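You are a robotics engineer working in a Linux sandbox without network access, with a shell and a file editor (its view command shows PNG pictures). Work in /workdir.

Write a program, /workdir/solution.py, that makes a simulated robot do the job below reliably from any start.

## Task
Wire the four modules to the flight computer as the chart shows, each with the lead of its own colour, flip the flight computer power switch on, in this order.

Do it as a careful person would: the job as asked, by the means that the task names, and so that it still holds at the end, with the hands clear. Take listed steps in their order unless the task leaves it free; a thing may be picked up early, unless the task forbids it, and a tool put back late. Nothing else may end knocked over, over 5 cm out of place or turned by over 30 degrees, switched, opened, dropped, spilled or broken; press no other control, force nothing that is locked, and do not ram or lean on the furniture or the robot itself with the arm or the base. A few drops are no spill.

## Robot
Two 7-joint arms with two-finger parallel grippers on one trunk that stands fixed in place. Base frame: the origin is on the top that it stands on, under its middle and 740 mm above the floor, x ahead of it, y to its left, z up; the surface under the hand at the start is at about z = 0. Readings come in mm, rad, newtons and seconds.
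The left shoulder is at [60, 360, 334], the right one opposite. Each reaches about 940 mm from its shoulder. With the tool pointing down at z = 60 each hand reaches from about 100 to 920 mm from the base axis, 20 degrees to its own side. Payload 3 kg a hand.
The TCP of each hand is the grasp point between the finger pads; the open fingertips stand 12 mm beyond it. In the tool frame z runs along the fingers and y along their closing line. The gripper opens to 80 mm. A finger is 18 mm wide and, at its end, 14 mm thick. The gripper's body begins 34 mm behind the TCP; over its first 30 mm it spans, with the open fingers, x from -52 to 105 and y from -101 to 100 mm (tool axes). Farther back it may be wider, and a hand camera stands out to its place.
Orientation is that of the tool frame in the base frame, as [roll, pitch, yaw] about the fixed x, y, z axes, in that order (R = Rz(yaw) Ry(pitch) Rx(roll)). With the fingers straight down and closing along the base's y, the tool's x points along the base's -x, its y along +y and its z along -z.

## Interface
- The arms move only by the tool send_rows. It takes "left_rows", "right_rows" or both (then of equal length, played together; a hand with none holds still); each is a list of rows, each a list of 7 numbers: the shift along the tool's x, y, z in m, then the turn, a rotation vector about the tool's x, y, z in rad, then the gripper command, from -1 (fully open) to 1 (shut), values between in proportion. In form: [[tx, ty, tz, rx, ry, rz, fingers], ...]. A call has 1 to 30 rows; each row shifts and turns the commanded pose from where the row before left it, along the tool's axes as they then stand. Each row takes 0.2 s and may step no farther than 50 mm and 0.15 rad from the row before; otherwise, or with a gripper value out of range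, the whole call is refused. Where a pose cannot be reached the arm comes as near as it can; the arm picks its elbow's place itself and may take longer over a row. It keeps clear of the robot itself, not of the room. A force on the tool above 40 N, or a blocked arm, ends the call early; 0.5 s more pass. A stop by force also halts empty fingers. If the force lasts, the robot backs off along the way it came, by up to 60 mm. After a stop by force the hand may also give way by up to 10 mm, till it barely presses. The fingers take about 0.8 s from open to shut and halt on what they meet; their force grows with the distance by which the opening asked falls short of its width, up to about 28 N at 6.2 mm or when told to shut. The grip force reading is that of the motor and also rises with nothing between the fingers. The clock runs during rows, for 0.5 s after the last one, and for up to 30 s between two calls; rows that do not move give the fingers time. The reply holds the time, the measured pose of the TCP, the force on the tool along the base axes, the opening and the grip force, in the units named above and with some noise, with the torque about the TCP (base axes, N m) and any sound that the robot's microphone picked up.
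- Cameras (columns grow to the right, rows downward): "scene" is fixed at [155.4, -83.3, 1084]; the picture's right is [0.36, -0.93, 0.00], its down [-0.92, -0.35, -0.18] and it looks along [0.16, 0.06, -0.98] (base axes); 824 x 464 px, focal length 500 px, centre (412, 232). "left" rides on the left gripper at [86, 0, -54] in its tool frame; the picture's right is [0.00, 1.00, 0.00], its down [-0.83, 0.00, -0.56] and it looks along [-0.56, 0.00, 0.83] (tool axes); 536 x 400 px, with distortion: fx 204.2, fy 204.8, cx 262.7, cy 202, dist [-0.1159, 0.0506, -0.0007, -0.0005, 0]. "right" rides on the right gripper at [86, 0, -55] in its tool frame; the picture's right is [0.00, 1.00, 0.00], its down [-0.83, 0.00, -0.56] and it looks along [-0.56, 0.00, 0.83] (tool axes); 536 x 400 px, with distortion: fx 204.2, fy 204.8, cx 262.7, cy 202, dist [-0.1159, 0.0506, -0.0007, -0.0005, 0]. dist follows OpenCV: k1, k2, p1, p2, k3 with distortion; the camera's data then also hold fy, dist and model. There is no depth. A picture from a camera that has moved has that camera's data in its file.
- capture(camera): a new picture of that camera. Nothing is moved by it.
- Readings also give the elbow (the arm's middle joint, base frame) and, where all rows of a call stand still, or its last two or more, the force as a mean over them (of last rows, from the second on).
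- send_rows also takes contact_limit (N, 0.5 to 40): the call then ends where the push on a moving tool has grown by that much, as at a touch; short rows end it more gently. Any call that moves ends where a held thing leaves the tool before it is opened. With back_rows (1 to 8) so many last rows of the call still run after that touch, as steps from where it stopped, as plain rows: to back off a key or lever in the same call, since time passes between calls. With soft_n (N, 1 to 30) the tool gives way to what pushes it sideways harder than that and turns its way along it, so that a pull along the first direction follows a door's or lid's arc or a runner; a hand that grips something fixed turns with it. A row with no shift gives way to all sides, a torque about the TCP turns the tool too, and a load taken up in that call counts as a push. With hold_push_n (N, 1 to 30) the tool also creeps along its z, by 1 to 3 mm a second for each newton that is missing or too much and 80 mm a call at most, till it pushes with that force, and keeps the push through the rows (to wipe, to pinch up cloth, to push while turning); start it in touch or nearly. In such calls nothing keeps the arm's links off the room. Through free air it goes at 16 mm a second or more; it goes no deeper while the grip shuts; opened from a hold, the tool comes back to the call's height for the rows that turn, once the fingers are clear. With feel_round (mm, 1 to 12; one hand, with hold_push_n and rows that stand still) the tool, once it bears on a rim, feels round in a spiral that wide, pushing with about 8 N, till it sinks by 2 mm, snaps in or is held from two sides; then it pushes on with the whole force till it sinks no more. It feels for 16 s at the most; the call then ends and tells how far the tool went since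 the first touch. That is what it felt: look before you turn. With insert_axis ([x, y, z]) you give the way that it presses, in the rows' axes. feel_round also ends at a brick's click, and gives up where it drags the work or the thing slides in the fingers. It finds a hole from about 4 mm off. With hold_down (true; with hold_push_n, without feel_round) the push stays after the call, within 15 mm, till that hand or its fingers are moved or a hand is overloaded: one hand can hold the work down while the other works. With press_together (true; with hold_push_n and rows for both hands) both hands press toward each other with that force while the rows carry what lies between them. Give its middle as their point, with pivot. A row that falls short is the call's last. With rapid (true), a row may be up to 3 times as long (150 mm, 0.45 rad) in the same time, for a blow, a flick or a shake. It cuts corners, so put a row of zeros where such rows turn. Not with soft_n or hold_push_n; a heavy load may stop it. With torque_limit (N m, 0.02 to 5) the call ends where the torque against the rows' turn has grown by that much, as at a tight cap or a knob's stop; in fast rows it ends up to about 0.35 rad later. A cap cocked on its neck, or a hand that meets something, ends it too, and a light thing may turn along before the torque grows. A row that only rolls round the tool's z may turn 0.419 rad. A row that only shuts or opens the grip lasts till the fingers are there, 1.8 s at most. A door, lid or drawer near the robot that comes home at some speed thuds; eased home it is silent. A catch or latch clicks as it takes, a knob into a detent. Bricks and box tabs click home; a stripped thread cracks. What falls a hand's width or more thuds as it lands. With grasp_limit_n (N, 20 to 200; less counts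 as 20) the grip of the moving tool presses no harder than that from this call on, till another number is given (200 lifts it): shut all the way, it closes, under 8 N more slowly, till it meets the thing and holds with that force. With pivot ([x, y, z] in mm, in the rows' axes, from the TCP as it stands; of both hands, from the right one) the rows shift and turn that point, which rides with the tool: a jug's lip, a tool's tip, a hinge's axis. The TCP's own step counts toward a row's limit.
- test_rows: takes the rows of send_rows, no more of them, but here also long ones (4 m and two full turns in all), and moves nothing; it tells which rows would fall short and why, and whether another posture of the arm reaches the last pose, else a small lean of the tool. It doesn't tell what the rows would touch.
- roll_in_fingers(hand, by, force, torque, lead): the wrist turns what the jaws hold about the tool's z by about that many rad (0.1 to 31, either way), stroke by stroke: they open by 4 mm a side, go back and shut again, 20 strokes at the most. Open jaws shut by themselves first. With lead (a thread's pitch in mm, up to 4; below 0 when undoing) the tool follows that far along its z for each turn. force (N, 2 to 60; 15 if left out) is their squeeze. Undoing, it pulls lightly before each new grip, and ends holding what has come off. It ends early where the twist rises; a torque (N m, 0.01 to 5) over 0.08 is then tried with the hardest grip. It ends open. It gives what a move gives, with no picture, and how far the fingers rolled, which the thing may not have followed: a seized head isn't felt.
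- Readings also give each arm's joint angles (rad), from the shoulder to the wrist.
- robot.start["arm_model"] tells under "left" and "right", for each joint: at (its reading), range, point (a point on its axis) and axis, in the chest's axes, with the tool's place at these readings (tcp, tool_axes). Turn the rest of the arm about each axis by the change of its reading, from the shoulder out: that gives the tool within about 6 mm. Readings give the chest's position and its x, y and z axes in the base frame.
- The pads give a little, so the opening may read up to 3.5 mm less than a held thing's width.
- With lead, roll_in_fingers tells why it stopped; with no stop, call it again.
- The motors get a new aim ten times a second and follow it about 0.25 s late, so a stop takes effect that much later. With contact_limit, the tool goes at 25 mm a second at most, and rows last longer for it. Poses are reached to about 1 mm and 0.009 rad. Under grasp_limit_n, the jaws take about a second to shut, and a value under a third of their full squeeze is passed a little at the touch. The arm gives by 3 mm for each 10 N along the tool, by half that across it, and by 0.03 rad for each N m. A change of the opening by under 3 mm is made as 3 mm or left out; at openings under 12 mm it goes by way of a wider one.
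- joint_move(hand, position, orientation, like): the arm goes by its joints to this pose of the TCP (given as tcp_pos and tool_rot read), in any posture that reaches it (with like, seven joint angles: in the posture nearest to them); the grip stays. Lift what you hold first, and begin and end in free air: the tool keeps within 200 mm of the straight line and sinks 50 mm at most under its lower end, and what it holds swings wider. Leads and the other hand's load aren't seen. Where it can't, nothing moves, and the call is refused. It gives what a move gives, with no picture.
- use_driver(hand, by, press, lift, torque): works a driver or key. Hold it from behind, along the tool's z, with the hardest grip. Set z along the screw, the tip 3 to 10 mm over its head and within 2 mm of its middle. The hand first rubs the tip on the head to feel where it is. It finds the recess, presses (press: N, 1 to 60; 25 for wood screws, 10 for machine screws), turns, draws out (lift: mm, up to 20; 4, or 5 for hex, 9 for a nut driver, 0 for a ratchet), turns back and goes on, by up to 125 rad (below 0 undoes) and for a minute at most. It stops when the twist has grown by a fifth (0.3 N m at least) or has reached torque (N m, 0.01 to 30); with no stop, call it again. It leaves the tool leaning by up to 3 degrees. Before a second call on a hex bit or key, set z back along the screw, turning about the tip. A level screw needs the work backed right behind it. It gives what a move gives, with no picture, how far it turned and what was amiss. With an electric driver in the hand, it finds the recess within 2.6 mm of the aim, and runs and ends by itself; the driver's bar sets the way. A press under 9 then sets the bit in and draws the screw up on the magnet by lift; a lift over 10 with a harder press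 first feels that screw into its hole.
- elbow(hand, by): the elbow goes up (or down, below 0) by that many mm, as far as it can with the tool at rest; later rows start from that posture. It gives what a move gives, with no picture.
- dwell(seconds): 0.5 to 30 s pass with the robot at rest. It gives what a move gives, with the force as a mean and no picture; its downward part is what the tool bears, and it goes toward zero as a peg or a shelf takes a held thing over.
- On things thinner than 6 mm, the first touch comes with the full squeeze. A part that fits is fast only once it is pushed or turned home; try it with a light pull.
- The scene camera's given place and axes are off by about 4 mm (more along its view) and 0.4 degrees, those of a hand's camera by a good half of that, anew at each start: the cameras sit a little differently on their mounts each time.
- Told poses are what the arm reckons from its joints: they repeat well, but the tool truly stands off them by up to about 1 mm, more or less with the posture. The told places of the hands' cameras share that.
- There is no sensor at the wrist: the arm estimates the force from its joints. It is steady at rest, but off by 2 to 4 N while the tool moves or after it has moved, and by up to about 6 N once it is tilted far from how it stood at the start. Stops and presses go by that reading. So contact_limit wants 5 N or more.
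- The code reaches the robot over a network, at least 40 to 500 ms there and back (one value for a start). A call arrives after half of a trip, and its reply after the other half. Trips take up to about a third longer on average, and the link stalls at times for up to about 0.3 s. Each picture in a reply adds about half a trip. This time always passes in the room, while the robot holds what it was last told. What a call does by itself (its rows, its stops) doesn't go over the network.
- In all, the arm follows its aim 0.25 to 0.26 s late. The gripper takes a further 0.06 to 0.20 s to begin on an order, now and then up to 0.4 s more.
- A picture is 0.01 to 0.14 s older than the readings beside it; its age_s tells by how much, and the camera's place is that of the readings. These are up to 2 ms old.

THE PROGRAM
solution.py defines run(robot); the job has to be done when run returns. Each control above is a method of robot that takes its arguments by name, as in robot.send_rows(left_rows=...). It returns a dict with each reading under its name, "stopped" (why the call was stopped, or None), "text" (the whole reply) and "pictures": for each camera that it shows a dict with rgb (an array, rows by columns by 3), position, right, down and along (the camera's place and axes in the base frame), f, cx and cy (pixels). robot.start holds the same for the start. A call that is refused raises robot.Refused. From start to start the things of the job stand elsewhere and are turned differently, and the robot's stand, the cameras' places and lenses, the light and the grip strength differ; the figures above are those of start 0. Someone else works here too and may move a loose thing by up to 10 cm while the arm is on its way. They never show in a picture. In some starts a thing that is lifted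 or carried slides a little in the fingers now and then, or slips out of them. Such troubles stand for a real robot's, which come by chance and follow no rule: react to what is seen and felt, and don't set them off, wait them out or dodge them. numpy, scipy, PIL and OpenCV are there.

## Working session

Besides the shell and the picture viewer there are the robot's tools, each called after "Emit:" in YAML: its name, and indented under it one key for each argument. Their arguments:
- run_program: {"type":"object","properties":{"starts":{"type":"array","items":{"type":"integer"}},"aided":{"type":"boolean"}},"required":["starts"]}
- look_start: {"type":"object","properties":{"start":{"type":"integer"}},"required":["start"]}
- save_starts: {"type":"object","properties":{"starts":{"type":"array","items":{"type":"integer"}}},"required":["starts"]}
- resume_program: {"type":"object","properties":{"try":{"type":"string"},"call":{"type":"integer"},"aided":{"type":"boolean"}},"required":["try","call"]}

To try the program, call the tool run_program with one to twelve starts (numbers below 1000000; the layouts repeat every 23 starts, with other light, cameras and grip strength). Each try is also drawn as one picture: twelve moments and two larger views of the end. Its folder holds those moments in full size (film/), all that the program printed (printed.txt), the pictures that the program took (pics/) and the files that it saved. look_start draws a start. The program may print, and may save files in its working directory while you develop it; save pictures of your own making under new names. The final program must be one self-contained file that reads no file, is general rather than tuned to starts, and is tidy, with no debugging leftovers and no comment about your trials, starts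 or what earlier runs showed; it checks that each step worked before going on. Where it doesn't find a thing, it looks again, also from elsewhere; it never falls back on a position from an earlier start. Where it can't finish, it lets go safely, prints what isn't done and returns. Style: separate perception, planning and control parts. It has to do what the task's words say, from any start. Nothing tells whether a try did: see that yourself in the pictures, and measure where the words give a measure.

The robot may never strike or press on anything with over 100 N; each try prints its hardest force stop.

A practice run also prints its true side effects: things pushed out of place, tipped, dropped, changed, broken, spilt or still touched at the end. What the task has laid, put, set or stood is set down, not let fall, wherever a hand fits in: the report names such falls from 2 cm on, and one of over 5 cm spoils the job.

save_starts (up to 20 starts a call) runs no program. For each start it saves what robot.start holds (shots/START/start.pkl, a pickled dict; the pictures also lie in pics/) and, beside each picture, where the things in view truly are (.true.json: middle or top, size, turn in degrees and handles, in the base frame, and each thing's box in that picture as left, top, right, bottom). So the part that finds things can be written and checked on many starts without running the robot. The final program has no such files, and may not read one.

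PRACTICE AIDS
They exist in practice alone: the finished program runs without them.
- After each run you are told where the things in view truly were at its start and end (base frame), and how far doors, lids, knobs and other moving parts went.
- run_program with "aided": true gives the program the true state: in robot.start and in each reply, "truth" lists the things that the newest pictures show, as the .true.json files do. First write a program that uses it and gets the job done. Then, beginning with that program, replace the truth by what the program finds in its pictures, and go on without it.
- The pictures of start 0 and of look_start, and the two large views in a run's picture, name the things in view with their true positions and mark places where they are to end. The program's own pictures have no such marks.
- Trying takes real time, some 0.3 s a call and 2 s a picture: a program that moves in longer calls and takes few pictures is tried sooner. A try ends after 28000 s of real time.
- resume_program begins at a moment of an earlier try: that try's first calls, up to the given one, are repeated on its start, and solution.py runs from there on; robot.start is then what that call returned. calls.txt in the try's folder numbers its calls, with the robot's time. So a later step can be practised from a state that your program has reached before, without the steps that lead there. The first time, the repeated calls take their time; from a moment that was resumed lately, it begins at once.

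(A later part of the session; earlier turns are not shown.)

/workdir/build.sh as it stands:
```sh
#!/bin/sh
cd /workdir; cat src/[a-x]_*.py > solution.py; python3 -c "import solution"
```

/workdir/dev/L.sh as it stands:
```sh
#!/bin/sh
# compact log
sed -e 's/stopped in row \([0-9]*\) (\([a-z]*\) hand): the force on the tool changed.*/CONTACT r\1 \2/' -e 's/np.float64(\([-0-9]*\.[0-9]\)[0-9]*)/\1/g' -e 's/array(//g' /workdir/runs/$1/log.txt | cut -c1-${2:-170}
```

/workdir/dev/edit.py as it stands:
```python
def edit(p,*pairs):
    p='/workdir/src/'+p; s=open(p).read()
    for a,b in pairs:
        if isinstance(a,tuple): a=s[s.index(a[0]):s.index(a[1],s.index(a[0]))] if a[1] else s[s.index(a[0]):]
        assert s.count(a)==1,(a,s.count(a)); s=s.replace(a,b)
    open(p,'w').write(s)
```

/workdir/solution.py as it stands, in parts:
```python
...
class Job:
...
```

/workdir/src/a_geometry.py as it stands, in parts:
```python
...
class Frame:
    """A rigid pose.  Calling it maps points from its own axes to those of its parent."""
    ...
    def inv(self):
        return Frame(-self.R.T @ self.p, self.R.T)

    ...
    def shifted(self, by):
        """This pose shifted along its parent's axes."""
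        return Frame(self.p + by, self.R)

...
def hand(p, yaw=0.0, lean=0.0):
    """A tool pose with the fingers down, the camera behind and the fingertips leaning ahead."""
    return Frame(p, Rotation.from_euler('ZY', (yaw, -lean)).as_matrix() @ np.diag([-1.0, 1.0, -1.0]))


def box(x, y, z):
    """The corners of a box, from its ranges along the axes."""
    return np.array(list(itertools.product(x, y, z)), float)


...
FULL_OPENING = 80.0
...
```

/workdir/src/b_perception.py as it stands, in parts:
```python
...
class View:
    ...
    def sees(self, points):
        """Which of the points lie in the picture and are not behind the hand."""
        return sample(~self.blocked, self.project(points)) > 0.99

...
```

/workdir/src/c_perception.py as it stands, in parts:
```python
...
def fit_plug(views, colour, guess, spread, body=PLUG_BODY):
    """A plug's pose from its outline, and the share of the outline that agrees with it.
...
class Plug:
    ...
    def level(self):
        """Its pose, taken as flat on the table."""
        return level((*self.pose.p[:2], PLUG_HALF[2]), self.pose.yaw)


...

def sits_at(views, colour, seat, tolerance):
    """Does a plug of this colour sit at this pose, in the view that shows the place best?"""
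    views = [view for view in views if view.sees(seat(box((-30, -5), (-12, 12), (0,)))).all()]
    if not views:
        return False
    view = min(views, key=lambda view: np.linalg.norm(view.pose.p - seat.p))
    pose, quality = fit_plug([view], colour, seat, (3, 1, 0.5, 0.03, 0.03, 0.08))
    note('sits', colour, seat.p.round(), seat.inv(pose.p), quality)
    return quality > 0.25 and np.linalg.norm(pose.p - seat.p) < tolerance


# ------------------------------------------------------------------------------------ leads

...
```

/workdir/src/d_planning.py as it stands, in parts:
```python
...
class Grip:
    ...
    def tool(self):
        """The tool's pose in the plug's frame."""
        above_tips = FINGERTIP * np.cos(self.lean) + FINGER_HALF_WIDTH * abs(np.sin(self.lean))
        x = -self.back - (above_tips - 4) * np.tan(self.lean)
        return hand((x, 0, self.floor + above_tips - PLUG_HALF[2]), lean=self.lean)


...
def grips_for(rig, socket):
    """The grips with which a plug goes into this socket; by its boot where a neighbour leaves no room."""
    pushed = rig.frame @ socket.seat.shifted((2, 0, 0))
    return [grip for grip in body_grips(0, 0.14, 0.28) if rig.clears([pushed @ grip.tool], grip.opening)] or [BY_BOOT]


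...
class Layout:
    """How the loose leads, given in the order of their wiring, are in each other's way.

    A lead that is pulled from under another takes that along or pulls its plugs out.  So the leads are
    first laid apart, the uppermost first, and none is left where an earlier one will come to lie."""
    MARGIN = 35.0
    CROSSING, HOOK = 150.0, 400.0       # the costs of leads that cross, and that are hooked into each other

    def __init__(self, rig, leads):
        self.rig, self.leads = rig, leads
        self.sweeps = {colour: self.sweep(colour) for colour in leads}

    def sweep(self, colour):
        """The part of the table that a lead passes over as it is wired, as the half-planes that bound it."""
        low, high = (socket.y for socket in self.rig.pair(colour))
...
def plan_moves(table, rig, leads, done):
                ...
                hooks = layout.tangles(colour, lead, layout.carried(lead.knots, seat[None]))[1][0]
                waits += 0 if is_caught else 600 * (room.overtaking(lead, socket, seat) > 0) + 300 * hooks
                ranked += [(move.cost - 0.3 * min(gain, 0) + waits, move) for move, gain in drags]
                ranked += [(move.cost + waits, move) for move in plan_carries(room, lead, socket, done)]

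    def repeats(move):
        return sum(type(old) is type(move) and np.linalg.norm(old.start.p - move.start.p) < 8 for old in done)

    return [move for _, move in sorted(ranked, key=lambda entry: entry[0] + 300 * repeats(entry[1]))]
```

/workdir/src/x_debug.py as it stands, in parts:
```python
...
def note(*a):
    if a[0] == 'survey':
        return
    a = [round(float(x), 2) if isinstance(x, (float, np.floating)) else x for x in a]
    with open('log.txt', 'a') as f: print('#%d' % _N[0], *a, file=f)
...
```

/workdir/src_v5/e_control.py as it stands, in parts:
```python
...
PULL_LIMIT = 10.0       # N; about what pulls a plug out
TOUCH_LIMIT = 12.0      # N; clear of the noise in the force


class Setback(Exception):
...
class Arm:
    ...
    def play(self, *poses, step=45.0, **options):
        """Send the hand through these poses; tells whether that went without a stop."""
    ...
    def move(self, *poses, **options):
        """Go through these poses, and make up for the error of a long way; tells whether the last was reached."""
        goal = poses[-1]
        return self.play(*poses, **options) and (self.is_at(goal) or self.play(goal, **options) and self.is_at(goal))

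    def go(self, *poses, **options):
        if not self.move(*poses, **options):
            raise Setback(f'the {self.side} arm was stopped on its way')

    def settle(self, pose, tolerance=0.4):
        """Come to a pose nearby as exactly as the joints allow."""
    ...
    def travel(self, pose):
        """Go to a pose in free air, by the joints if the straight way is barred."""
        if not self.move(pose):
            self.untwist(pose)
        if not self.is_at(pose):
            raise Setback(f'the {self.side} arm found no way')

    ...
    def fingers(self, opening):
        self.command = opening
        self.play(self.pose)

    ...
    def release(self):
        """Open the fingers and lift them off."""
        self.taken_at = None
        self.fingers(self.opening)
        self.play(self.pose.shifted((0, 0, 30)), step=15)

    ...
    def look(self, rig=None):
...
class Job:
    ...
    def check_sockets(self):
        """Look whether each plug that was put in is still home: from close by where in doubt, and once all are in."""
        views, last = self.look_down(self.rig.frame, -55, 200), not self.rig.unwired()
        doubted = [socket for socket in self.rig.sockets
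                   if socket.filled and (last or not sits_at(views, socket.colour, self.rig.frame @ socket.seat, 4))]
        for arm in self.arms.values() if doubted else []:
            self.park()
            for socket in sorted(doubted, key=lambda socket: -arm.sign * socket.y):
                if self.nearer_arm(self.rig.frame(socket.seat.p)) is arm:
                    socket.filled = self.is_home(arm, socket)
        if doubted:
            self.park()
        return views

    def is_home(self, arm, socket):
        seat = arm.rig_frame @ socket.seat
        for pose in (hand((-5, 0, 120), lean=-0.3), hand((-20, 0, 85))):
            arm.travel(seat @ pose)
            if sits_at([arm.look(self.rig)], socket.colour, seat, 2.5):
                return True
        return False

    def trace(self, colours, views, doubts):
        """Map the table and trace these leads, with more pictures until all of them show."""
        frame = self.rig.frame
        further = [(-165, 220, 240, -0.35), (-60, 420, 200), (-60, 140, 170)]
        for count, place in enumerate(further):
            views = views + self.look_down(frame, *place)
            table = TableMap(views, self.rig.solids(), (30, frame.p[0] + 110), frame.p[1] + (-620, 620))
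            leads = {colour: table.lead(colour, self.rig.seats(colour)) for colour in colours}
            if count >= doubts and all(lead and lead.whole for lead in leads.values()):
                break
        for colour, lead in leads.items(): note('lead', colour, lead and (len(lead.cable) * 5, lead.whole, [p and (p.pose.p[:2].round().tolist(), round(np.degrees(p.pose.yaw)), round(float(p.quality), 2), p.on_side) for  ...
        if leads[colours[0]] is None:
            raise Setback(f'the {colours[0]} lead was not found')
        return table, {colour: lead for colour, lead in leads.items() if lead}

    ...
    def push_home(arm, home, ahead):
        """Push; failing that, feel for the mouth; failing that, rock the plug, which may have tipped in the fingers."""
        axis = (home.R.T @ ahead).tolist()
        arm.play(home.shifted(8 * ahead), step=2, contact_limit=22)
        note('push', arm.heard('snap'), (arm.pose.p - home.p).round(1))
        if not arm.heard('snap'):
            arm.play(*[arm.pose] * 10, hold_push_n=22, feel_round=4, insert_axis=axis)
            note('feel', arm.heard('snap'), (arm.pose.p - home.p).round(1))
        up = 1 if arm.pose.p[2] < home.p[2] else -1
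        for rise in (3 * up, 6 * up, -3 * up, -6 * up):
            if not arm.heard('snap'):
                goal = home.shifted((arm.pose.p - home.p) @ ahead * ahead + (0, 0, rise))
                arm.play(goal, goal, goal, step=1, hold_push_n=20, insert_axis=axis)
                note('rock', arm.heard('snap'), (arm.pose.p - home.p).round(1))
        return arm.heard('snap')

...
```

```bash
cd /workdir && cat > /tmp/e1.py <<'EOF'
exec(open('/workdir/dev/edit.py').read())
edit('c_perception.py',
(('def sits_at(','# ------------------------------------------------------------------------------------ leads'),
'''def find_seated(views, colour, seat):
    """The pose, relative to this seat, of a plug of this colour that sits there; or None."""
    views = [view for view in views if view.sees(seat(box((-30, -5), (-12, 12), (0,)))).all()]
    if not views:
        return None
    view = min(views, key=lambda view: np.linalg.norm(view.pose.p - seat.p))
    pose, quality = fit_plug([view], colour, seat, (3, 1, 0.5, 0.03, 0.03, 0.08))
    note('sits', colour, seat.p.round(), seat.inv(pose.p), np.degrees((seat.inv @ pose).yaw), quality)
    return seat.inv @ pose if quality > 0.25 and np.linalg.norm(pose.p - seat.p) < 4.2 else None


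'''))
edit('d_planning.py',('CROSSING, HOOK = 150.0, 400.0','CROSSING, HOOK = 200.0, 400.0'),
('entry[0] + 300 * repeats','entry[0] + 350 * repeats'))
edit('e_control.py',
('(last or not sits_at(views, socket.colour, self.rig.frame @ socket.seat, 4))]','(last or find_seated(views, socket.colour, self.rig.frame @ socket.seat) is None)]'),
('socket.filled = self.is_home(arm, socket)','self.check_socket(arm, socket)'),
(('    def is_home(self','    def trace(self'),
'''    def check_socket(self, arm, socket):
        """Look at a plug from close by, and push it straight if its cable has pulled it askew."""
        off = self.look_at_seat(arm, socket)
        socket.filled = False
        if off is not None and (np.linalg.norm(off.p) > 2.4 or abs(off.yaw) > 0.07):
            self.straighten(arm, socket, level(off.p * (1, 1, 0), off.yaw))
            off = self.look_at_seat(arm, socket)
        socket.filled = off is not None and np.linalg.norm(off.p) < 2.5

    def look_at_seat(self, arm, socket):
        seat, arm.command = arm.rig_frame @ socket.seat, FULL_OPENING
        for pose in (hand((-5, 0, 120), lean=-0.3), hand((-20, 0, 85))):
            arm.travel(seat @ pose)
            off = find_seated([arm.look(self.rig)], socket.colour, seat)
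            if off is not None:
                return off
        return None

    def straighten(self, arm, socket, off):
        grip, seat = grips_for(self.rig, socket)[0], arm.rig_frame @ socket.seat
        tool, arm.command, arm.opening = seat @ off @ grip.tool, grip.opening, grip.opening
        arm.go(tool.shifted((0, 0, 50)))
        arm.go(tool.shifted((0, 0, 16)), contact_limit=TOUCH_LIMIT)
        arm.settle(tool.shifted((0, 0, 16)), 0.7)
        if arm.move(tool, step=3, contact_limit=TOUCH_LIMIT):
            arm.fingers(0)
            arm.play(seat @ grip.tool, seat @ Frame((6, 0, 0)) @ grip.tool, step=2, contact_limit=PUSH_LIMIT)
            note('straighten', socket.name, grip.back, arm.width, (seat @ grip.tool).inv(arm.pose.p))
            arm.play(seat @ grip.tool)
        arm.release()

'''),
('TOUCH_LIMIT = 12.0      # N; clear of the noise in the force\n','TOUCH_LIMIT = 12.0      # N; clear of the noise in the force\nPUSH_LIMIT = 22.0       # N; enough to send a plug home\n'),
('step=2, contact_limit=22)','step=2, contact_limit=PUSH_LIMIT)'),
('hold_push_n=22, feel_round','hold_push_n=PUSH_LIMIT, feel_round'),
)
EOF
python3 /tmp/e1.py && ./build.sh && grep -n "sits_at" src/*.py dev/*.py | head; grep -n "MOVE\|sits" runs/022_start31/log.txt | tail -22 | cut -c1-140; sed -n '570,582p' runs/022_start31/calls.txt | cut -c1-150
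```

```text
dev/t1.py:21:            r=sits_at(vs,s.colour,j.rig.frame@s.seat)
167:#509 sits green [ 440. -190.   24.] [ 1.26 -0.46  0.03] 1.0
168:#509 sits blue [ 440. -311.   24.] [0.71 0.13 0.  ] 1.0
169:#509 sits red [441. -48.  24.] [1.06 0.09 0.11] 0.81
170:#509 sits yellow [441.  80.  24.] [ 1.4   1.03 -0.01] 0.64
171:#509 sits blue [441.  16.  24.] [0.79 0.07 0.08] 0.93
173:#515 MOVE green right 0 [370. -94.] -2 port F 24.3 0.0
184:#546 sits red [441. 310.  24.] [ 0.25 -1.99 -0.17] 1.0
185:#546 sits yellow [441. 189.  24.] [-0.24 -0.08  0.03] 0.6
186:#546 sits green [ 440. -190.   24.] [ 1.13 -0.41  0.03] 1.0
187:#546 sits blue [ 440. -311.   24.] [ 0.63 -0.08  0.03] 1.0
188:#546 sits red [441. -48.  24.] [0.63 0.14 0.1 ] 0.83
189:#546 sits yellow [441.  80.  24.] [ 1.66  1.36 -0.05] 0.64
190:#546 sits blue [441.  16.  24.] [ 0.8  -0.25  0.14] 1.0
192:#552 MOVE green right 0 [ 389. -122.] -3 port F 24.3 0.0
197:#580 sits red [441. 310.  24.] [-1.03 -2.06  0.07] 0.96
198:#582 sits yellow [441. 190.  24.] [-0.07 -0.1   0.09] 0.67
199:#584 sits yellow [441.  80.  24.] [ 0.6  -0.99  0.21] 0.7
200:#586 sits blue [441.  16.  24.] [ 0.46 -0.12  0.14] 0.93
201:#590 sits blue [ 440. -311.   24.] [0.42 0.16 0.07] 0.85
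202:#592 sits green [ 440. -191.   24.] [1.1  0.11 0.06] 1.0
203:#594 sits green [440. -81.  24.] [0.58 0.39 0.11] 0.59
204:#596 sits red [440. -49.  24.] [0.83 0.74 0.19] 0.63
570 1020.8 s send_rows
571 1024.1 s send_rows
572 1025.0 s joint_move
573 1026.1 s joint_move
574 1028.8 s send_rows
575 1029.0 s capture
576 1029.4 s capture
577 1032.2 s send_rows
578 1033.2 s joint_move
579 1036.0 s send_rows
580 1036.3 s capture
581 1037.7 s send_rows
582 1038.0 s capture
```

```bash
cd /workdir && cat >> solution.py <<'EOF'
_wire = Job.wire
def _w(self):
    for s in self.rig.sockets: s.filled = True
    _wire(self)
Job.wire = _w
EOF
grep -n "joint_move" runs/022_start44/calls.txt | tail -5; grep -n "joint_move" runs/021_start22/calls.txt | tail -5; grep "sits\|MOVE" runs/021_start22/log.txt | tail -12 | cut -c1-80;  sed -n '550,564p' runs/022_start44/calls.txt
```

```text
275:275 524.0 s joint_move
476:476 930.1 s joint_move
397:397 735.4 s joint_move
461:461 850.6 s joint_move
492:492 917.1 s joint_move
542:542 1024.8 s joint_move
642:642 1193.3 s joint_move
#599 sits yellow [441. 181.  24.] [ 1.99  1.69 -0.08] 0.63
#599 sits blue [441. 117.  24.] [-1.09 -2.03  0.36] 0.68
#604 MOVE green left 0 [236. -12.] -77 port F 24.3 0.0
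#628 sits red [441. 410.  24.] [ 0.3  -0.05  0.09] 0.88
#630 sits yellow [441. 290.  24.] [-0.35 -0.08  0.09] 0.52
#632 sits yellow [441. 180.  24.] [ 0.62 -0.56  0.2 ] 0.54
#634 sits blue [441. 116.  24.] [-1.13 -2.24  0.16] 0.73
#636 sits blue [441. 116.  24.] [-0.71 -2.35  0.26] 0.71
#638 sits red [441.  52.  24.] [ 0.82 -0.54  0.16] 0.5
#640 sits green [441.  20.  24.] [0.54 0.56 0.11] 0.76
#644 sits blue [ 441. -210.   24.] [-0.22  0.72  0.04] 0.92
#646 sits green [441. -89.  24.] [0.71 0.45 0.06] 0.92
550 1074.7 s send_rows
551 1075.8 s send_rows
552 1076.9 s send_rows
553 1080.2 s send_rows
554 1081.8 s send_rows
555 1083.1 s send_rows
556 1084.7 s send_rows
557 1087.6 s send_rows
558 1090.8 s send_rows
559 1091.2 s capture
560 1091.8 s capture
561 1095.0 s send_rows
562 1098.4 s send_rows
563 1098.7 s capture
564 1100.3 s send_rows
```

Emit:
resume_program:
  try: "022_start31"
  call: 573
  aided: true

```text
start 31: the program ran to its end; ended at 1165 s after 91 calls; force stops 0; side effects: none; picture: runs/023_start31/film.png
truly, at the start (base frame, mm): data lead middle [276.0, -28.0, 3.0]; plug middle [395.0, 40.0, 7.0], turned -87.0 degrees; plug middle [402.0, -83.0, 7.0], turned -87.0 degrees; data lead middle [134.0, -152.0, 3.0]; plug middle [270.0, -136.0, 7.0], turned -110.0 degrees; plug middle [227.0, -253.0, 7.0], turned -110.0 degrees; data lead middle [277.0, 293.0, 3.0]; plug middle [369.0, 396.0, 7.0], turned -69.0 degrees; plug middle [414.0, 280.0, 7.0], turned -69.0 degrees; data lead middle [353.0, -162.0, 3.0]; plug middle [488.0, -121.0, 7.0], turned -106.0 degrees; plug middle [455.0, -241.0, 7.0], turned -106.0 degrees; flight computer power switch middle [497.0, -70.0, 72.0], turned to -0.0 degrees (shut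 0.0, open 50.0); brushless motor middle [764.0, 262.0, 178.0], turned 70.0 degrees; wiring chart middle [624.0, 0.0, 171.0], turned -90.0 degrees; sanding stick middle [845.0, 105.0, 167.0], turned 3.0 degrees
truly, at the end (base frame, mm): data lead middle [364.0, 127.0, 9.0]; plug middle [440.0, 310.0, 24.0], turned -90.0 degrees; plug middle [440.0, -48.0, 24.0], turned -91.0 degrees; data lead middle [318.0, 137.0, 10.0]; plug middle [440.0, 190.0, 24.0], turned -90.0 degrees; plug middle [440.0, 80.0, 24.0], turned -90.0 degrees; data lead middle [318.0, -136.0, 11.0]; plug middle [440.0, -80.0, 25.0], turned -90.0 degrees; plug middle [440.0, -190.0, 24.0], turned -90.0 degrees; data lead middle [350.0, -151.0, 9.0]; plug middle [440.0, 16.0, 24.0], turned -90.0 degrees; plug middle [440.0, -310.0, 24.0], turned -90.0 degrees; flight computer power switch middle [513.0, -70.0, 72.0], turned to 49.9 degrees (shut 0.0, open 50.0)
truly, parts that move: flight computer power switch turns from 0 (shut) to 50 (open) degrees: -0 at the start, -0 to 49.9 on the way, 49.9 at the end
Done: all leads are wired and the power is on.
```

```bash
cd /workdir && grep -v " calib\| module " runs/023_start31/log.txt | cut -c1-150 | tail -32; grep straighten runs/023_start31/log.txt
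```

```text
#22 chart {'red': 3.96, 'yellow': 0.02, 'green': 4.97, 'blue': 2.0}
#47 sits red [440. 310.  24.] [-0.2  -1.85  0.08] 7.97 0.96
#58 sits red [440. 310.  24.] [ 0.65 -0.06  0.08] 0.25 0.96
#60 sits yellow [440. 190.  24.] [ 0.02 -0.5   0.08] -0.25 0.73
#62 sits yellow [440.  80.  24.] [ 1.14 -0.98  0.21] -1.98 0.65
#64 sits blue [440.  16.  24.] [ 0.49 -0.1   0.16] -0.84 0.96
#67 sits blue [ 440. -311.   24.] [ 0.35 -0.    0.08] 0.07 1.0
#69 sits green [ 440. -191.   24.] [ 1.38 -0.2   0.07] 0.92 1.0
#71 sits green [440. -81.  24.] [0.66 0.7  0.11] -0.51 0.65
#73 sits red [440. -49.  24.] [1.11 0.86 0.17] 1.85 0.61
#80 switch [ 40.76 -69.98  75.31]
#83   . send_rows 1153.0 heard: click
#83 pushed [ 41.55 -70.15  81.95] True
#90 switch [ 58.05 -69.93  73.71]
#91 END 194
#53 straighten the red module 8.0 19.1 [-1.22  0.47  0.25]
```

Emit:
resume_program:
  try: "022_start44"
  call: 557
  aided: true

```text
start 44: the program ran to its end; ended at 1253 s after 98 calls; force stops 0; side effects: none; picture: runs/024_start44/film.png
truly, at the start (base frame, mm): data lead middle [279.0, 32.0, 3.0]; plug middle [398.0, 101.0, 7.0], turned -87.0 degrees; plug middle [405.0, -23.0, 7.0], turned -87.0 degrees; data lead middle [334.0, -260.0, 3.0]; plug middle [466.0, -220.0, 7.0], turned -100.0 degrees; plug middle [445.0, -342.0, 7.0], turned -100.0 degrees; data lead middle [167.0, 68.0, 4.0]; plug middle [291.0, 128.0, 7.0], turned -91.0 degrees; plug middle [289.0, 4.0, 7.0], turned -91.0 degrees; data lead middle [201.0, -188.0, 3.0]; plug middle [330.0, -141.0, 7.0], turned -97.0 degrees; plug middle [315.0, -264.0, 7.0], turned -97.0 degrees; flight computer power switch middle [497.0, -170.0, 72.0], turned to -0.0 degrees (shut 0.0,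 open 50.0); wiring chart middle [624.0, -100.0, 171.0], turned -90.0 degrees; brushless motor middle [764.0, 162.0, 178.0], turned 70.0 degrees
truly, at the end (base frame, mm): data lead middle [362.0, 29.0, 10.0]; plug middle [440.0, 210.0, 24.0], turned -90.0 degrees; plug middle [440.0, -148.0, 24.0], turned -90.0 degrees; data lead middle [319.0, 27.0, 9.0]; plug middle [440.0, 90.0, 24.0], turned -90.0 degrees; plug middle [440.0, -20.0, 24.0], turned -90.0 degrees; data lead middle [318.0, -237.0, 11.0]; plug middle [440.0, -180.0, 25.0], turned -90.0 degrees; plug middle [440.0, -290.0, 24.0], turned -90.0 degrees; data lead middle [349.0, -245.0, 10.0]; plug middle [440.0, -84.0, 24.0], turned -90.0 degrees; plug middle [440.0, -410.0, 24.0], turned -90.0 degrees; flight computer power switch middle [513.0, -170.0, 72.0], turned to 49.9 degrees (shut 0.0, open 50.0)
truly, parts that move: flight computer power switch turns from 0 (shut) to 50 (open) degrees: -0 at the start, -0 to 49.9 on the way, 49.9 at the end
Done: all leads are wired and the power is on.
```

```bash
cd /workdir && grep -v " calib\| module (r" runs/024_start44/log.txt | cut -c1-150 | tail -22; ./build.sh; rm -rf src_v6; cp -r src src_v6
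```

```text
#20 module yellow [  0.   189.68  39.75]
#22 chart {}
#22 chart {'red': 3.97, 'yellow': 0.02, 'green': 4.95, 'blue': 2.01}
#37 module green [   0.   -189.95   37.43]
#37 module blue [   0.   -310.68   37.78]
#44 sits red [440. 210.  24.] [ 0.72 -0.8   0.07] 4.1 0.92
#50 straighten the red module 8.0 19.2 [-1.29  0.37  0.34]
#55 sits red [440. 210.  24.] [1.4  0.15 0.09] 0.74 0.8
#57 sits yellow [441.  91.  24.] [-0.16  0.2   0.1 ] -0.62 0.65
#60 sits blue [ 440. -410.   24.] [0.47 0.54 0.07] -1.86 0.88
#62 sits green [ 440. -289.   24.] [ 1.34 -0.16  0.06] 0.57 1.0
#64 sits green [ 440. -180.   24.] [0.42 0.51 0.1 ] 1.06 0.8
#66 sits red [ 440. -148.   24.] [0.04 1.01 0.14] -7.45 0.52
#71 straighten port E 24.3 6.0 [-1.35 -0.43  0.55]
#76 sits red [ 440. -148.   24.] [0.65 0.29 0.15] 1.8 0.61
#78 sits blue [440. -84.  24.] [ 0.73 -0.33  0.12] 0.33 0.8
#80 sits yellow [439. -20.  24.] [ 1.24 -0.85  0.21] -1.47 0.78
#87 switch [ 41.49 -69.86  74.13]
#90   . send_rows 1239.6 heard: click
#90 pushed [ 42.7  -70.3   80.85] True
#97 switch [ 58.5  -69.97  73.32]
#98 END 205
```

Emit:
run_program:
  starts: [53,76,60,83,57,80,46,47,48,49,51,39]
  aided: true

```text
start 53: the program ran to its end; ended at 2301 s after 1354 calls; force stops 1, the hardest at 40 N; side effects: rig red plug e is still touched; picture: runs/025_start53/film.png
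truly, at the start (base frame, mm): data lead middle [211.0, 156.0, 5.0]; plug middle [337.0, 211.0, 7.0], turned -93.0 degrees; plug middle [331.0, 87.0, 7.0], turned -91.0 degrees; data lead middle [256.0, -223.0, 3.0]; plug middle [386.0, -178.0, 7.0], turned -98.0 degrees; plug middle [369.0, -301.0, 7.0], turned -98.0 degrees; data lead middle [268.0, 203.0, 3.0]; plug middle [372.0, 311.0, 7.0], turned -68.0 degrees; plug middle [387.0, 192.0, 7.0], turned -61.0 degrees; data lead middle [289.0, 69.0, 3.0]; plug middle [427.0, 63.0, 7.0], turned -117.0 degrees; plug middle [366.0, -44.0, 7.0], turned -120.0 degrees; flight computer power switch middle [497.0, -20.0, 72.0], turned to -0.0 degrees (shut 0.0, open 50.0); wiring chart middle [624.0, 50.0, 171.0], turned -90.0 degrees; brushless motor middle [764.0, 312.0, 178.0], turned 70.0 degrees; brushless motor middle [756.0, 232.0, 178.0], turned 110.0 degrees
truly, at the end (base frame, mm): data lead middle [358.0, 184.0, 10.0]; plug middle [441.0, 360.0, 24.0], turned -90.0 degrees; plug middle [438.0, 6.0, 23.0], turned -102.0 degrees; data lead middle [330.0, 148.0, 11.0]; plug middle [441.0, 240.0, 24.0], turned -90.0 degrees; plug middle [440.0, 129.0, 24.0], turned -89.0 degrees; data lead middle [258.0, -64.0, 7.0]; plug middle [276.0, 39.0, 13.0], turned -86.0 degrees; plug middle [440.0, -140.0, 24.0], turned -90.0 degrees; data lead middle [334.0, 97.0, 6.0]; plug middle [404.0, 8.0, 7.0], turned -135.0 degrees; plug middle [440.0, 66.0, 24.0], turned -90.0 degrees; flight computer power switch middle [497.0, -20.0, 72.0], turned to -0.0 degrees (shut 0.0, open 50.0); wiring chart middle [624.0, 50.0, 171.0], turned -90.0 degrees; brushless motor middle [756.0, 232.0, 178.0], turned 110.0 degrees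; propeller balancer test button middle [810.0, 68.0, 197.0], slid to -0.0 (shut 0.0, open 3.0)
truly, parts that move: flight computer power switch turns from 0 (shut) to 50 (open) degrees: -0 at the start, -0 to -0 on the way, -0 at the end; propeller balancer test button slides from 0 (shut) to 3 (open) mm: -0 at the start, -0 to -0 on the way, -0 at the end
CRASH in play
    self.reply = self.robot.send_rows(**{f'{self.side}_rows': rows[first:first + 30]}, **options)
                 ~~~~~~~~~~~~~~~~~~~~^^^^^^^^^^^^^^^^^^^^^^^^^^^^^^^^^^^^^^^^^^^^^^^^^^^^^^^^^^^^
  File "solution.py", line 1681, in call
    if (r.get('time_s') or 0) > _CAP: raise SystemExit('time cap')
                                      ^^^^^^^^^^^^^^^^^^^^^^^^^^^^
SystemExit: time cap

start 76: the program ran to its end; ended at 992 s after 573 calls; force stops 0; side effects: none; picture: runs/025_start76/film.png
truly, at the start (base frame, mm): data lead middle [211.0, 156.0, 5.0]; plug middle [337.0, 211.0, 7.0], turned -93.0 degrees; plug middle [331.0, 87.0, 7.0], turned -91.0 degrees; data lead middle [256.0, -223.0, 3.0]; plug middle [386.0, -178.0, 7.0], turned -98.0 degrees; plug middle [369.0, -301.0, 7.0], turned -98.0 degrees; data lead middle [268.0, 203.0, 3.0]; plug middle [372.0, 311.0, 7.0], turned -68.0 degrees; plug middle [387.0, 192.0, 7.0], turned -61.0 degrees; data lead middle [289.0, 69.0, 3.0]; plug middle [427.0, 63.0, 7.0], turned -117.0 degrees; plug middle [366.0, -44.0, 7.0], turned -120.0 degrees; flight computer power switch middle [497.0, -20.0, 72.0], turned to -0.0 degrees (shut 0.0, open 50.0); brushless motor middle [764.0, 312.0, 178.0], turned 70.0 degrees; brushless motor middle [756.0, 232.0, 178.0], turned 110.0 degrees; wiring chart middle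 [624.0, 50.0, 171.0], turned -90.0 degrees
truly, at the end (base frame, mm): data lead middle [363.0, 179.0, 9.0]; plug middle [440.0, 360.0, 24.0], turned -90.0 degrees; plug middle [440.0, 2.0, 24.0], turned -90.0 degrees; data lead middle [319.0, 179.0, 9.0]; plug middle [440.0, 240.0, 24.0], turned -90.0 degrees; plug middle [440.0, 130.0, 24.0], turned -90.0 degrees; data lead middle [318.0, -89.0, 11.0]; plug middle [440.0, -30.0, 25.0], turned -90.0 degrees; plug middle [440.0, -140.0, 24.0], turned -90.0 degrees; data lead middle [348.0, -95.0, 10.0]; plug middle [440.0, 66.0, 24.0], turned -90.0 degrees; plug middle [440.0, -260.0, 24.0], turned -91.0 degrees; flight computer power switch middle [513.0, -20.0, 72.0], turned to 49.9 degrees (shut 0.0, open 50.0)
truly, parts that move: flight computer power switch turns from 0 (shut) to 50 (open) degrees: -0 at the start, -0 to 49.9 on the way, 49.9 at the end; propeller balancer test button slides from 0 (shut) to 3 (open) mm: -0 at the start, -0 to -0 on the way, -0 at the end
Done: all leads are wired and the power is on.

start 60: the program ran to its end; ended at 1192 s after 633 calls; force stops 0; side effects: none; picture: runs/025_start60/film.png
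truly, at the start (base frame, mm): data lead middle [275.0, 117.0, 4.0]; plug middle [384.0, 193.0, 7.0], turned -84.0 degrees; plug middle [410.0, 72.0, 7.0], turned -84.0 degrees; data lead middle [285.0, -207.0, 4.0]; plug middle [420.0, -235.0, 7.0], turned -125.0 degrees; plug middle [342.0, -332.0, 7.0], turned -130.0 degrees; data lead middle [250.0, 246.0, 4.0]; plug middle [338.0, 359.0, 7.0], turned -63.0 degrees; plug middle [379.0, 244.0, 7.0], turned -59.0 degrees; data lead middle [270.0, -154.0, 3.0]; plug middle [347.0, -39.0, 7.0], turned -62.0 degrees; plug middle [407.0, -149.0, 7.0], turned -61.0 degrees; flight computer power switch middle [497.0, -70.0, 72.0], turned to -0.0 degrees (shut 0.0, open 50.0); brushless motor middle [764.0, 262.0, 178.0], turned 70.0 degrees; brushless motor middle [756.0, 182.0, 178.0], turned 110.0 degrees; wiring chart middle [624.0, 0.0, 171.0], turned -90.0 degrees
truly, at the end (base frame, mm): data lead middle [361.0, 129.0, 10.0]; plug middle [440.0, 309.0, 25.0], turned -87.0 degrees; plug middle [440.0, -48.0, 24.0], turned -90.0 degrees; data lead middle [319.0, 130.0, 9.0]; plug middle [440.0, 190.0, 24.0], turned -90.0 degrees; plug middle [440.0, 80.0, 24.0], turned -90.0 degrees; data lead middle [318.0, -136.0, 11.0]; plug middle [440.0, -80.0, 25.0], turned -90.0 degrees; plug middle [440.0, -190.0, 24.0], turned -90.0 degrees; data lead middle [351.0, -138.0, 10.0]; plug middle [438.0, 16.0, 24.0], turned -90.0 degrees; plug middle [440.0, -310.0, 24.0], turned -90.0 degrees; flight computer power switch middle [513.0, -70.0, 72.0], turned to 49.9 degrees (shut 0.0, open 50.0)
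truly, parts that move: flight computer power switch turns from 0 (shut) to 50 (open) degrees: -0 at the start, -0 to 49.9 on the way, 49.9 at the end
Done: all leads are wired and the power is on.

start 83: the simulator could not run this start; take another

start 57: the program ran to its end; ended at 1206 s after 674 calls; force stops 0; side effects: none; picture: runs/025_start57/film.png
truly, at the start (base frame, mm): data lead middle [151.0, -27.0, 3.0]; plug middle [265.0, 45.0, 8.0], turned -89.0 degrees; plug middle [280.0, -72.0, 7.0], turned -80.0 degrees; data lead middle [330.0, -274.0, 3.0]; plug middle [465.0, -251.0, 7.0], turned -108.0 degrees; plug middle [428.0, -370.0, 7.0], turned -108.0 degrees; data lead middle [168.0, 109.0, 4.0]; plug middle [235.0, 230.0, 7.0], turned -56.0 degrees; plug middle [304.0, 127.0, 7.0], turned -58.0 degrees; data lead middle [244.0, -94.0, 4.0]; plug middle [362.0, -26.0, 7.0], turned -86.0 degrees; plug middle [370.0, -150.0, 7.0], turned -86.0 degrees; flight computer power switch middle [497.0, -70.0, 72.0], turned to -0.0 degrees (shut 0.0, open 50.0); wiring chart middle [624.0, 0.0, 171.0], turned -90.0 degrees; brushless motor middle [764.0, 262.0, 178.0], turned 70.0 degrees
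truly, at the end (base frame, mm): data lead middle [363.0, 131.0, 9.0]; plug middle [440.0, 310.0, 24.0], turned -90.0 degrees; plug middle [440.0, -48.0, 24.0], turned -90.0 degrees; data lead middle [318.0, 132.0, 9.0]; plug middle [440.0, 190.0, 24.0], turned -90.0 degrees; plug middle [440.0, 80.0, 23.0], turned -90.0 degrees; data lead middle [318.0, -140.0, 10.0]; plug middle [440.0, -80.0, 25.0], turned -90.0 degrees; plug middle [440.0, -190.0, 23.0], turned -90.0 degrees; data lead middle [348.0, -147.0, 10.0]; plug middle [440.0, 16.0, 24.0], turned -90.0 degrees; plug middle [440.0, -310.0, 24.0], turned -90.0 degrees; flight computer power switch middle [513.0, -70.0, 72.0], turned to 49.9 degrees (shut 0.0, open 50.0)
truly, parts that move: flight computer power switch turns from 0 (shut) to 50 (open) degrees: -0 at the start, -0 to 49.9 on the way, 49.9 at the end
Done: all leads are wired and the power is on.

start 80: the program ran to its end; ended at 1284 s after 606 calls; force stops 0; side effects: none; picture: runs/025_start80/film.png
truly, at the start (base frame, mm): data lead middle [151.0, -27.0, 3.0]; plug middle [265.0, 45.0, 8.0], turned -89.0 degrees; plug middle [280.0, -72.0, 7.0], turned -80.0 degrees; data lead middle [330.0, -274.0, 3.0]; plug middle [465.0, -251.0, 7.0], turned -108.0 degrees; plug middle [428.0, -370.0, 7.0], turned -108.0 degrees; data lead middle [168.0, 109.0, 4.0]; plug middle [235.0, 230.0, 7.0], turned -56.0 degrees; plug middle [304.0, 127.0, 7.0], turned -58.0 degrees; data lead middle [244.0, -94.0, 4.0]; plug middle [362.0, -26.0, 7.0], turned -86.0 degrees; plug middle [370.0, -150.0, 7.0], turned -86.0 degrees; flight computer power switch middle [497.0, -70.0, 72.0], turned to -0.0 degrees (shut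 0.0, open 50.0); wiring chart middle [624.0, 0.0, 171.0], turned -90.0 degrees; brushless motor middle [764.0, 262.0, 178.0], turned 70.0 degrees; propeller middle [880.0, -210.0, 168.0], turned -2.0 degrees
truly, at the end (base frame, mm): data lead middle [363.0, 131.0, 9.0]; plug middle [441.0, 310.0, 24.0], turned -90.0 degrees; plug middle [440.0, -48.0, 24.0], turned -90.0 degrees; data lead middle [318.0, 134.0, 9.0]; plug middle [440.0, 190.0, 24.0], turned -90.0 degrees; plug middle [440.0, 80.0, 23.0], turned -90.0 degrees; data lead middle [318.0, -138.0, 11.0]; plug middle [440.0, -80.0, 25.0], turned -90.0 degrees; plug middle [440.0, -190.0, 24.0], turned -90.0 degrees; data lead middle [348.0, -147.0, 10.0]; plug middle [440.0, 16.0, 24.0], turned -90.0 degrees; plug middle [440.0, -310.0, 24.0], turned -90.0 degrees; flight computer power switch middle [513.0, -70.0, 72.0], turned to 49.9 degrees (shut 0.0, open 50.0)
truly, parts that move: flight computer power switch turns from 0 (shut) to 50 (open) degrees: -0 at the start, -0 to 49.9 on the way, 49.9 at the end
Done: all leads are wired and the power is on.

start 46: the simulator could not run this start; take another

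start 47: the program ran to its end; ended at 887 s after 518 calls; force stops 0; side effects: none; picture: runs/025_start47/film.png
truly, at the start (base frame, mm): data lead middle [245.0, 133.0, 3.0]; plug middle [368.0, 196.0, 7.0], turned -90.0 degrees; plug middle [368.0, 72.0, 7.0], turned -91.0 degrees; data lead middle [406.0, -272.0, 3.0]; plug middle [545.0, -287.0, 7.0], turned -124.0 degrees; plug middle [475.0, -389.0, 7.0], turned -124.0 degrees; data lead middle [319.0, 381.0, 3.0]; plug middle [457.0, 383.0, 7.0], turned -116.0 degrees; plug middle [402.0, 271.0, 7.0], turned -116.0 degrees; data lead middle [275.0, -4.0, 3.0]; plug middle [414.0, 14.0, 7.0], turned -111.0 degrees; plug middle [369.0, -101.0, 7.0], turned -111.0 degrees; flight computer power switch middle [497.0, -70.0, 72.0], turned to -0.0 degrees (shut 0.0, open 50.0); brushless motor middle [764.0, 262.0, 178.0], turned 70.0 degrees; wiring chart middle [624.0, 0.0, 171.0], turned -90.0 degrees; propeller middle [880.0, -210.0, 168.0], turned -2.0 degrees
truly, at the end (base frame, mm): data lead middle [363.0, 130.0, 9.0]; plug middle [440.0, 310.0, 24.0], turned -90.0 degrees; plug middle [440.0, -48.0, 24.0], turned -90.0 degrees; data lead middle [318.0, 131.0, 10.0]; plug middle [440.0, 190.0, 24.0], turned -90.0 degrees; plug middle [440.0, 80.0, 24.0], turned -90.0 degrees; data lead middle [318.0, -136.0, 11.0]; plug middle [440.0, -80.0, 25.0], turned -90.0 degrees; plug middle [440.0, -190.0, 24.0], turned -90.0 degrees; data lead middle [349.0, -145.0, 10.0]; plug middle [440.0, 16.0, 24.0], turned -90.0 degrees; plug middle [440.0, -310.0, 24.0], turned -90.0 degrees; flight computer power switch middle [513.0, -70.0, 72.0], turned to 49.9 degrees (shut 0.0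, open 50.0)
truly, parts that move: flight computer power switch turns from 0 (shut) to 50 (open) degrees: -0 at the start, -0 to 49.9 on the way, 49.9 at the end
Done: all leads are wired and the power is on.

start 48: the program ran to its end; ended at 862 s after 500 calls; force stops 0; side effects: none; picture: runs/025_start48/film.png
truly, at the start (base frame, mm): data lead middle [219.0, 45.0, 3.0]; plug middle [320.0, 139.0, 7.0], turned -74.0 degrees; plug middle [354.0, 20.0, 7.0], turned -74.0 degrees; data lead middle [173.0, -168.0, 4.0]; plug middle [300.0, -114.0, 7.0], turned -93.0 degrees; plug middle [292.0, -237.0, 7.0], turned -94.0 degrees; data lead middle [282.0, 249.0, 3.0]; plug middle [416.0, 279.0, 7.0], turned -104.0 degrees; plug middle [385.0, 158.0, 7.0], turned -104.0 degrees; data lead middle [252.0, -112.0, 3.0]; plug middle [371.0, -43.0, 7.0], turned -87.0 degrees; plug middle [378.0, -167.0, 7.0], turned -87.0 degrees; flight computer power switch middle [497.0, -70.0, 72.0], turned to -0.0 degrees (shut 0.0, open 50.0); brushless motor middle [764.0, 262.0, 178.0], turned 70.0 degrees; brushless motor middle [756.0, 182.0, 178.0], turned 110.0 degrees; black servo horn middle [890.0, 262.0, 202.0], turned to 25.0 degrees (shut -60.0, open 60.0)
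truly, at the end (base frame, mm): data lead middle [363.0, 130.0, 9.0]; plug middle [440.0, 310.0, 24.0], turned -90.0 degrees; plug middle [440.0, -48.0, 24.0], turned -90.0 degrees; data lead middle [318.0, 139.0, 10.0]; plug middle [440.0, 190.0, 24.0], turned -90.0 degrees; plug middle [440.0, 80.0, 24.0], turned -90.0 degrees; data lead middle [318.0, -135.0, 11.0]; plug middle [440.0, -80.0, 25.0], turned -90.0 degrees; plug middle [440.0, -190.0, 24.0], turned -90.0 degrees; data lead middle [349.0, -148.0, 10.0]; plug middle [440.0, 16.0, 24.0], turned -90.0 degrees; plug middle [440.0, -310.0, 24.0], turned -90.0 degrees; flight computer power switch middle [513.0, -70.0, 72.0], turned to 49.9 degrees (shut 0.0, open 50.0)
truly, parts that move: flight computer power switch turns from 0 (shut) to 50 (open) degrees: -0 at the start, -0 to 49.9 on the way, 49.9 at the end; black servo horn turns from -60 (shut) to 60 (open) degrees: 25 at the start, 25 to 25 on the way, 25 at the end
Done: all leads are wired and the power is on.

start 49: the program ran to its end; ended at 1130 s after 503 calls; force stops 0; side effects: none; picture: runs/025_start49/film.png
truly, at the start (base frame, mm): data lead middle [172.0, -97.0, 3.0]; plug middle [249.0, 17.0, 7.0], turned -60.0 degrees; plug middle [310.0, -91.0, 7.0], turned -60.0 degrees; data lead middle [342.0, -347.0, 3.0]; plug middle [445.0, -256.0, 7.0], turned -75.0 degrees; plug middle [477.0, -376.0, 7.0], turned -75.0 degrees; data lead middle [282.0, 328.0, 3.0]; plug middle [418.0, 304.0, 7.0], turned -127.0 degrees; plug middle [344.0, 205.0, 7.0], turned -127.0 degrees; data lead middle [301.0, -26.0, 4.0]; plug middle [430.0, -6.0, 7.0], turned -113.0 degrees; plug middle [381.0, -120.0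, 7.0], turned -113.0 degrees; flight computer power switch middle [497.0, -70.0, 72.0], turned to -0.0 degrees (shut 0.0, open 50.0); brushless motor middle [764.0, 262.0, 178.0], turned 70.0 degrees; wiring chart middle [624.0, 0.0, 171.0], turned -90.0 degrees; propeller middle [880.0, -210.0, 168.0], turned -2.0 degrees
truly, at the end (base frame, mm): data lead middle [362.0, 130.0, 9.0]; plug middle [440.0, 310.0, 24.0], turned -90.0 degrees; plug middle [440.0, -48.0, 24.0], turned -90.0 degrees; data lead middle [342.0, 81.0, 11.0]; plug middle [440.0, 190.0, 24.0], turned -90.0 degrees; plug middle [440.0, 80.0, 24.0], turned -90.0 degrees; data lead middle [318.0, -138.0, 11.0]; plug middle [440.0, -80.0, 25.0], turned -90.0 degrees; plug middle [441.0, -190.0, 24.0], turned -90.0 degrees; data lead middle [359.0, -130.0, 14.0]; plug middle [440.0, 16.0, 24.0], turned -90.0 degrees; plug middle [440.0, -310.0, 24.0], turned -90.0 degrees; flight computer power switch middle [513.0, -70.0, 72.0], turned to 49.9 degrees (shut 0.0, open 50.0)
truly, parts that move: flight computer power switch turns from 0 (shut) to 50 (open) degrees: -0 at the start, -0 to 49.9 on the way, 49.9 at the end
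Done: all leads are wired and the power is on.

start 51: the simulator could not run this start; take another

start 39: the program ran to its end; ended at 955 s after 533 calls; force stops 0; side effects: none; picture: runs/025_start39/film.png
truly, at the start (base frame, mm): data lead middle [210.0, 87.0, 3.0]; plug middle [319.0, 177.0, 7.0], turned -75.0 degrees; plug middle [340.0, 55.0, 7.0], turned -75.0 degrees; data lead middle [256.0, -326.0, 3.0]; plug middle [331.0, -210.0, 7.0], turned -60.0 degrees; plug middle [394.0, -318.0, 7.0], turned -60.0 degrees; data lead middle [315.0, 248.0, 6.0]; plug middle [458.0, 256.0, 7.0], turned -121.0 degrees; plug middle [394.0, 149.0, 7.0], turned -121.0 degrees; data lead middle [211.0, -10.0, 5.0]; plug middle [335.0, -26.0, 7.0], turned -132.0 degrees; plug middle [286.0, -136.0, 7.0], turned -125.0 degrees; flight computer power switch middle [497.0, -70.0, 72.0], turned to -0.0 degrees (shut 0.0, open 50.0); brushless motor middle [764.0, 262.0, 178.0], turned 70.0 degrees; brushless motor middle [756.0, 182.0, 178.0], turned 110.0 degrees; wiring chart middle [624.0, 0.0, 171.0], turned -90.0 degrees
truly, at the end (base frame, mm): data lead middle [362.0, 131.0, 9.0]; plug middle [440.0, 310.0, 24.0], turned -90.0 degrees; plug middle [440.0, -48.0, 24.0], turned -90.0 degrees; data lead middle [341.0, 81.0, 10.0]; plug middle [440.0, 190.0, 23.0], turned -90.0 degrees; plug middle [440.0, 80.0, 24.0], turned -90.0 degrees; data lead middle [320.0, -152.0, 12.0]; plug middle [439.0, -80.0, 23.0], turned -91.0 degrees; plug middle [440.0, -190.0, 23.0], turned -91.0 degrees; data lead middle [359.0, -127.0, 11.0]; plug middle [440.0, 16.0, 24.0], turned -90.0 degrees; plug middle [440.0, -310.0, 23.0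], turned -90.0 degrees; flight computer power switch middle [513.0, -70.0, 72.0], turned to 49.9 degrees (shut 0.0, open 50.0)
truly, parts that move: flight computer power switch turns from 0 (shut) to 50 (open) degrees: -0 at the start, -0 to 49.9 on the way, 49.9 at the end
Done: all leads are wired and the power is on.
```

```bash
cd /workdir; dev/S.sh 025_start53 40 | sed 's/\( t!\)\{3,\}/ t!!!/g' | cut -c1-260; echo; dev/S.sh 025_start60 40 | sed 's/\( t!\)\{3,\}/ t!!!/g' | cut -c1-260; grep "sits blue \[44.\. *1[56]\|straighten" runs/025_start60/log.txt
```

```text
#46 yL -144 [387 -178] -5 [290 -226] 
#68 rR -90 [331 87] -2 [289 -51] 
#92 gL -296 [387 191] 30 [364 49] .28
#115 bR 368 [352 101] -33 D [286 -109]
#139 bL -659 [368 -104] -43 [365 -251] .28 c146 |SB#146 left arm was stopped on its way
#156 bL -494 [368 -104] -44 [390 -276] .28
#183 rR -31 [336 206] 22 [339 -1] 
#207 gR -194 [366 48] -15 [289 224] 
#232 rL 19 [339 -1] -26 red-m 0.28 |pOK
#262 gL 28 [369 310] 1 [364 374] -0.28 t!!!
#292 gs rR 4 [271 87] -83 E 0.14 |pOK
#318 bL 0 [277 -155] -116 C 0 |pOK |SB#347 blue lead is out of reach |SB#357 blue lead is out of reach |SB#367 blue lead is out of reach |SB#377 blue lead is out of reach |SB#390 blue lead is out of reach |SB#403 blue lead is out of reach |SB#416 blue lead is 
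#482 yL 44 [295 -225] -1 yellow-m 0.28 c497 |p[-9.1 0.3 -0.5] |fOK
#513 yL 0 [299 -117] -82 A 0 |pOK
#546 gR 14 [293 218] 16 green-m 0 <#559 stopped in row 1 (right hand): force on > |SB#559 fingers did not close on lead al
#579 b! gR 15 [318 227] 17 green-m 0 |SB#588 fingers did not close on lead al
#605 gR 15 [341 242] 40 green-m 0 |held [0 0 0] [0 0 0] 0.0 19.4
#632 gR 4 [350 -128] -30 green-m 0 |held [0.4 -0 -0.5] [0 0.2 -0.0] 0.5 19.2 |pOK
#665 gR 100 [328 278] 100 [358 -31]  c677
#695 gR 0 [356 -7] -21 F boot |pk 0.62 False c701 |SB#701 right arm was stopped on its way t!
#718 b! gR 226 [318 43] -73 D [235 99] <#725 heard: pop>
#747 gs gR 8 [409 -72] -30 green-m 0.28 |pOK
#772 gs gL 242 [296 104] 32 D [235 25]
#801 b! gR 226 [338 32] 66 D [313 -23] c806 |SB#806 right arm was stopped on its way
#822 b! gR 256 [265 83] 14 D [173 -23] <#831 heard: pop>
#858 b! rL 8 [399 255] 22 red-m 0.28 <#870 stopped in row 4 (left hand): held thing> |SB#870 left arm was stopped on its way
#888 b! rL 8 [398 255] 16 red-m 0.28 <#898 heard: pop> |pOK <#908 heard: thud> t!!!
#932 b! yR 283 [255 151] -51 D [331 176]
#961 yR 257 [243 186] -61 D [228 148]
#991 b! yR 21 [338 286] -38 yellow-m 0.28 |SB#993 plug does not lie free where it 
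#1009 b! yR 240 [306 308] -14 D [283 341]
#1038 b! yR 259 [323 340] 1 yellow-m 0.28 |pOK
#1072 b! gR 229 [244 74] 44 D [175 1]
#1101 b! bL 508 [351 127] 3 D [330 161]
#1123 bR 420 [383 164] -9 D [209 118] <#1132 heard: pop, pop CONTACT r14 right>
#1157 rR 107 [356 267] 1 [358 150] 
#1182 gs rL 8 [360 148] -47 red-m 0.28 |pOK
#1208 yR 564 [318 177] 68 D [255 99] <#1218 heard: pop>
#1239 rL 8 [397 267] 25 red-m 0.28 |pOK
#1265 yR 8 [423 221] 6 yellow-m 0.28 |SB#1268 plug does not lie free where it 
#1278 yR 205 [370 218] 28 D [349 252]
#1302 yR 269 [290 202] 32 D [251 195]
#1325 yR 8 [363 235] 1 yellow-m 0.28 |pOK


#46 rL -480 [386 192] 7 [340 275] -0.28
#71 bL -330 [407 -149] 28 [390 -275] .28
#97 yL 291 [365 -197] -36 D [183 -73] |pz 14.2
#121 gL -329 [340 358] 27 [390 475] -0.28
#147 gL -460 [384 247] -4 [365 400] -0.28
#170 yL -150 [254 -91] 18 [240 -50]  |pk 0.57 False |SB#178 fingers did not close on lead al
#192 rR 4 [412 71] 1 E 0.14 |pOK
#219 rR 21 [343 268] 57 red-m 0.28 c233 |p[-6.2 1.3 0.3] |fOK
#247 yL -200 [256 -93] 18 [190 -25]  |pk 0.57 False |SB#259 fingers did not close on lead al
#273 yR 161 [333 -323] -27 [365 -450] -0.28
#302 yL -202 [272 -109] 49 [215 -125]  |pk 0.68 False
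#328 bL 0 [290 -64] 64 C 0 |pOK
#356 bR 14 [369 -249] -33 blue-m 0 |pOK
#382 yL 53 [330 -155] 21 yellow-m 0.28 |SB#385 plug does not lie free where it 
#395 yL 203 [282 -176] 22 D [314 -200] |pz 14.0
#418 yL 53 [363 -188] 11 yellow-m 0.28 <#426 heard: pop> |pOK t!!!
#460 b! bL 64 [326 132] -97 blue-m 0.28 c477 |p[-6.7 0.2 -0.2] |fOK
#491 yL 0 [272 -158] -88 A 0 |pOK
#521 gL 112 [366 399] 7 green-m 0 |pOK
#549 gR 100 [254 174] 80 [373 -80] 
#571 gR 0 [373 -79] -1 F boot |pOK <#625 heard: click> |#633 END 2705
#351 sits blue [441.  16.  24.] [ 2.51 -0.77  0.24] -1.06 0.72
#377 sits blue [441.  16.  24.] [ 1.56 -0.31  0.15] 1.76 0.75
#390 sits blue [441.  16.  24.] [ 1.94 -0.62  0.22] 0.78 0.85
#413 sits blue [441.  16.  24.] [ 1.8  -0.79  0.24] 0.38 0.85
#439 sits blue [441.  16.  24.] [ 1.11  1.4  -0.17] -6.14 0.73
#486 sits blue [441.  16.  24.] [-0.11 -0.26  0.13] 1.09 0.72
#516 sits blue [441.  16.  24.] [-2.05 -0.52  0.11] 1.35 0.76
#544 sits blue [441.  16.  24.] [-2.23 -0.01  0.03] 2.46 0.75
#566 sits blue [441.  16.  24.] [-0.41 -0.72  0.2 ] 1.16 0.93
#605 sits blue [442.  15.  25.] [-2.17 -0.33  0.07] 0.25 0.83
```

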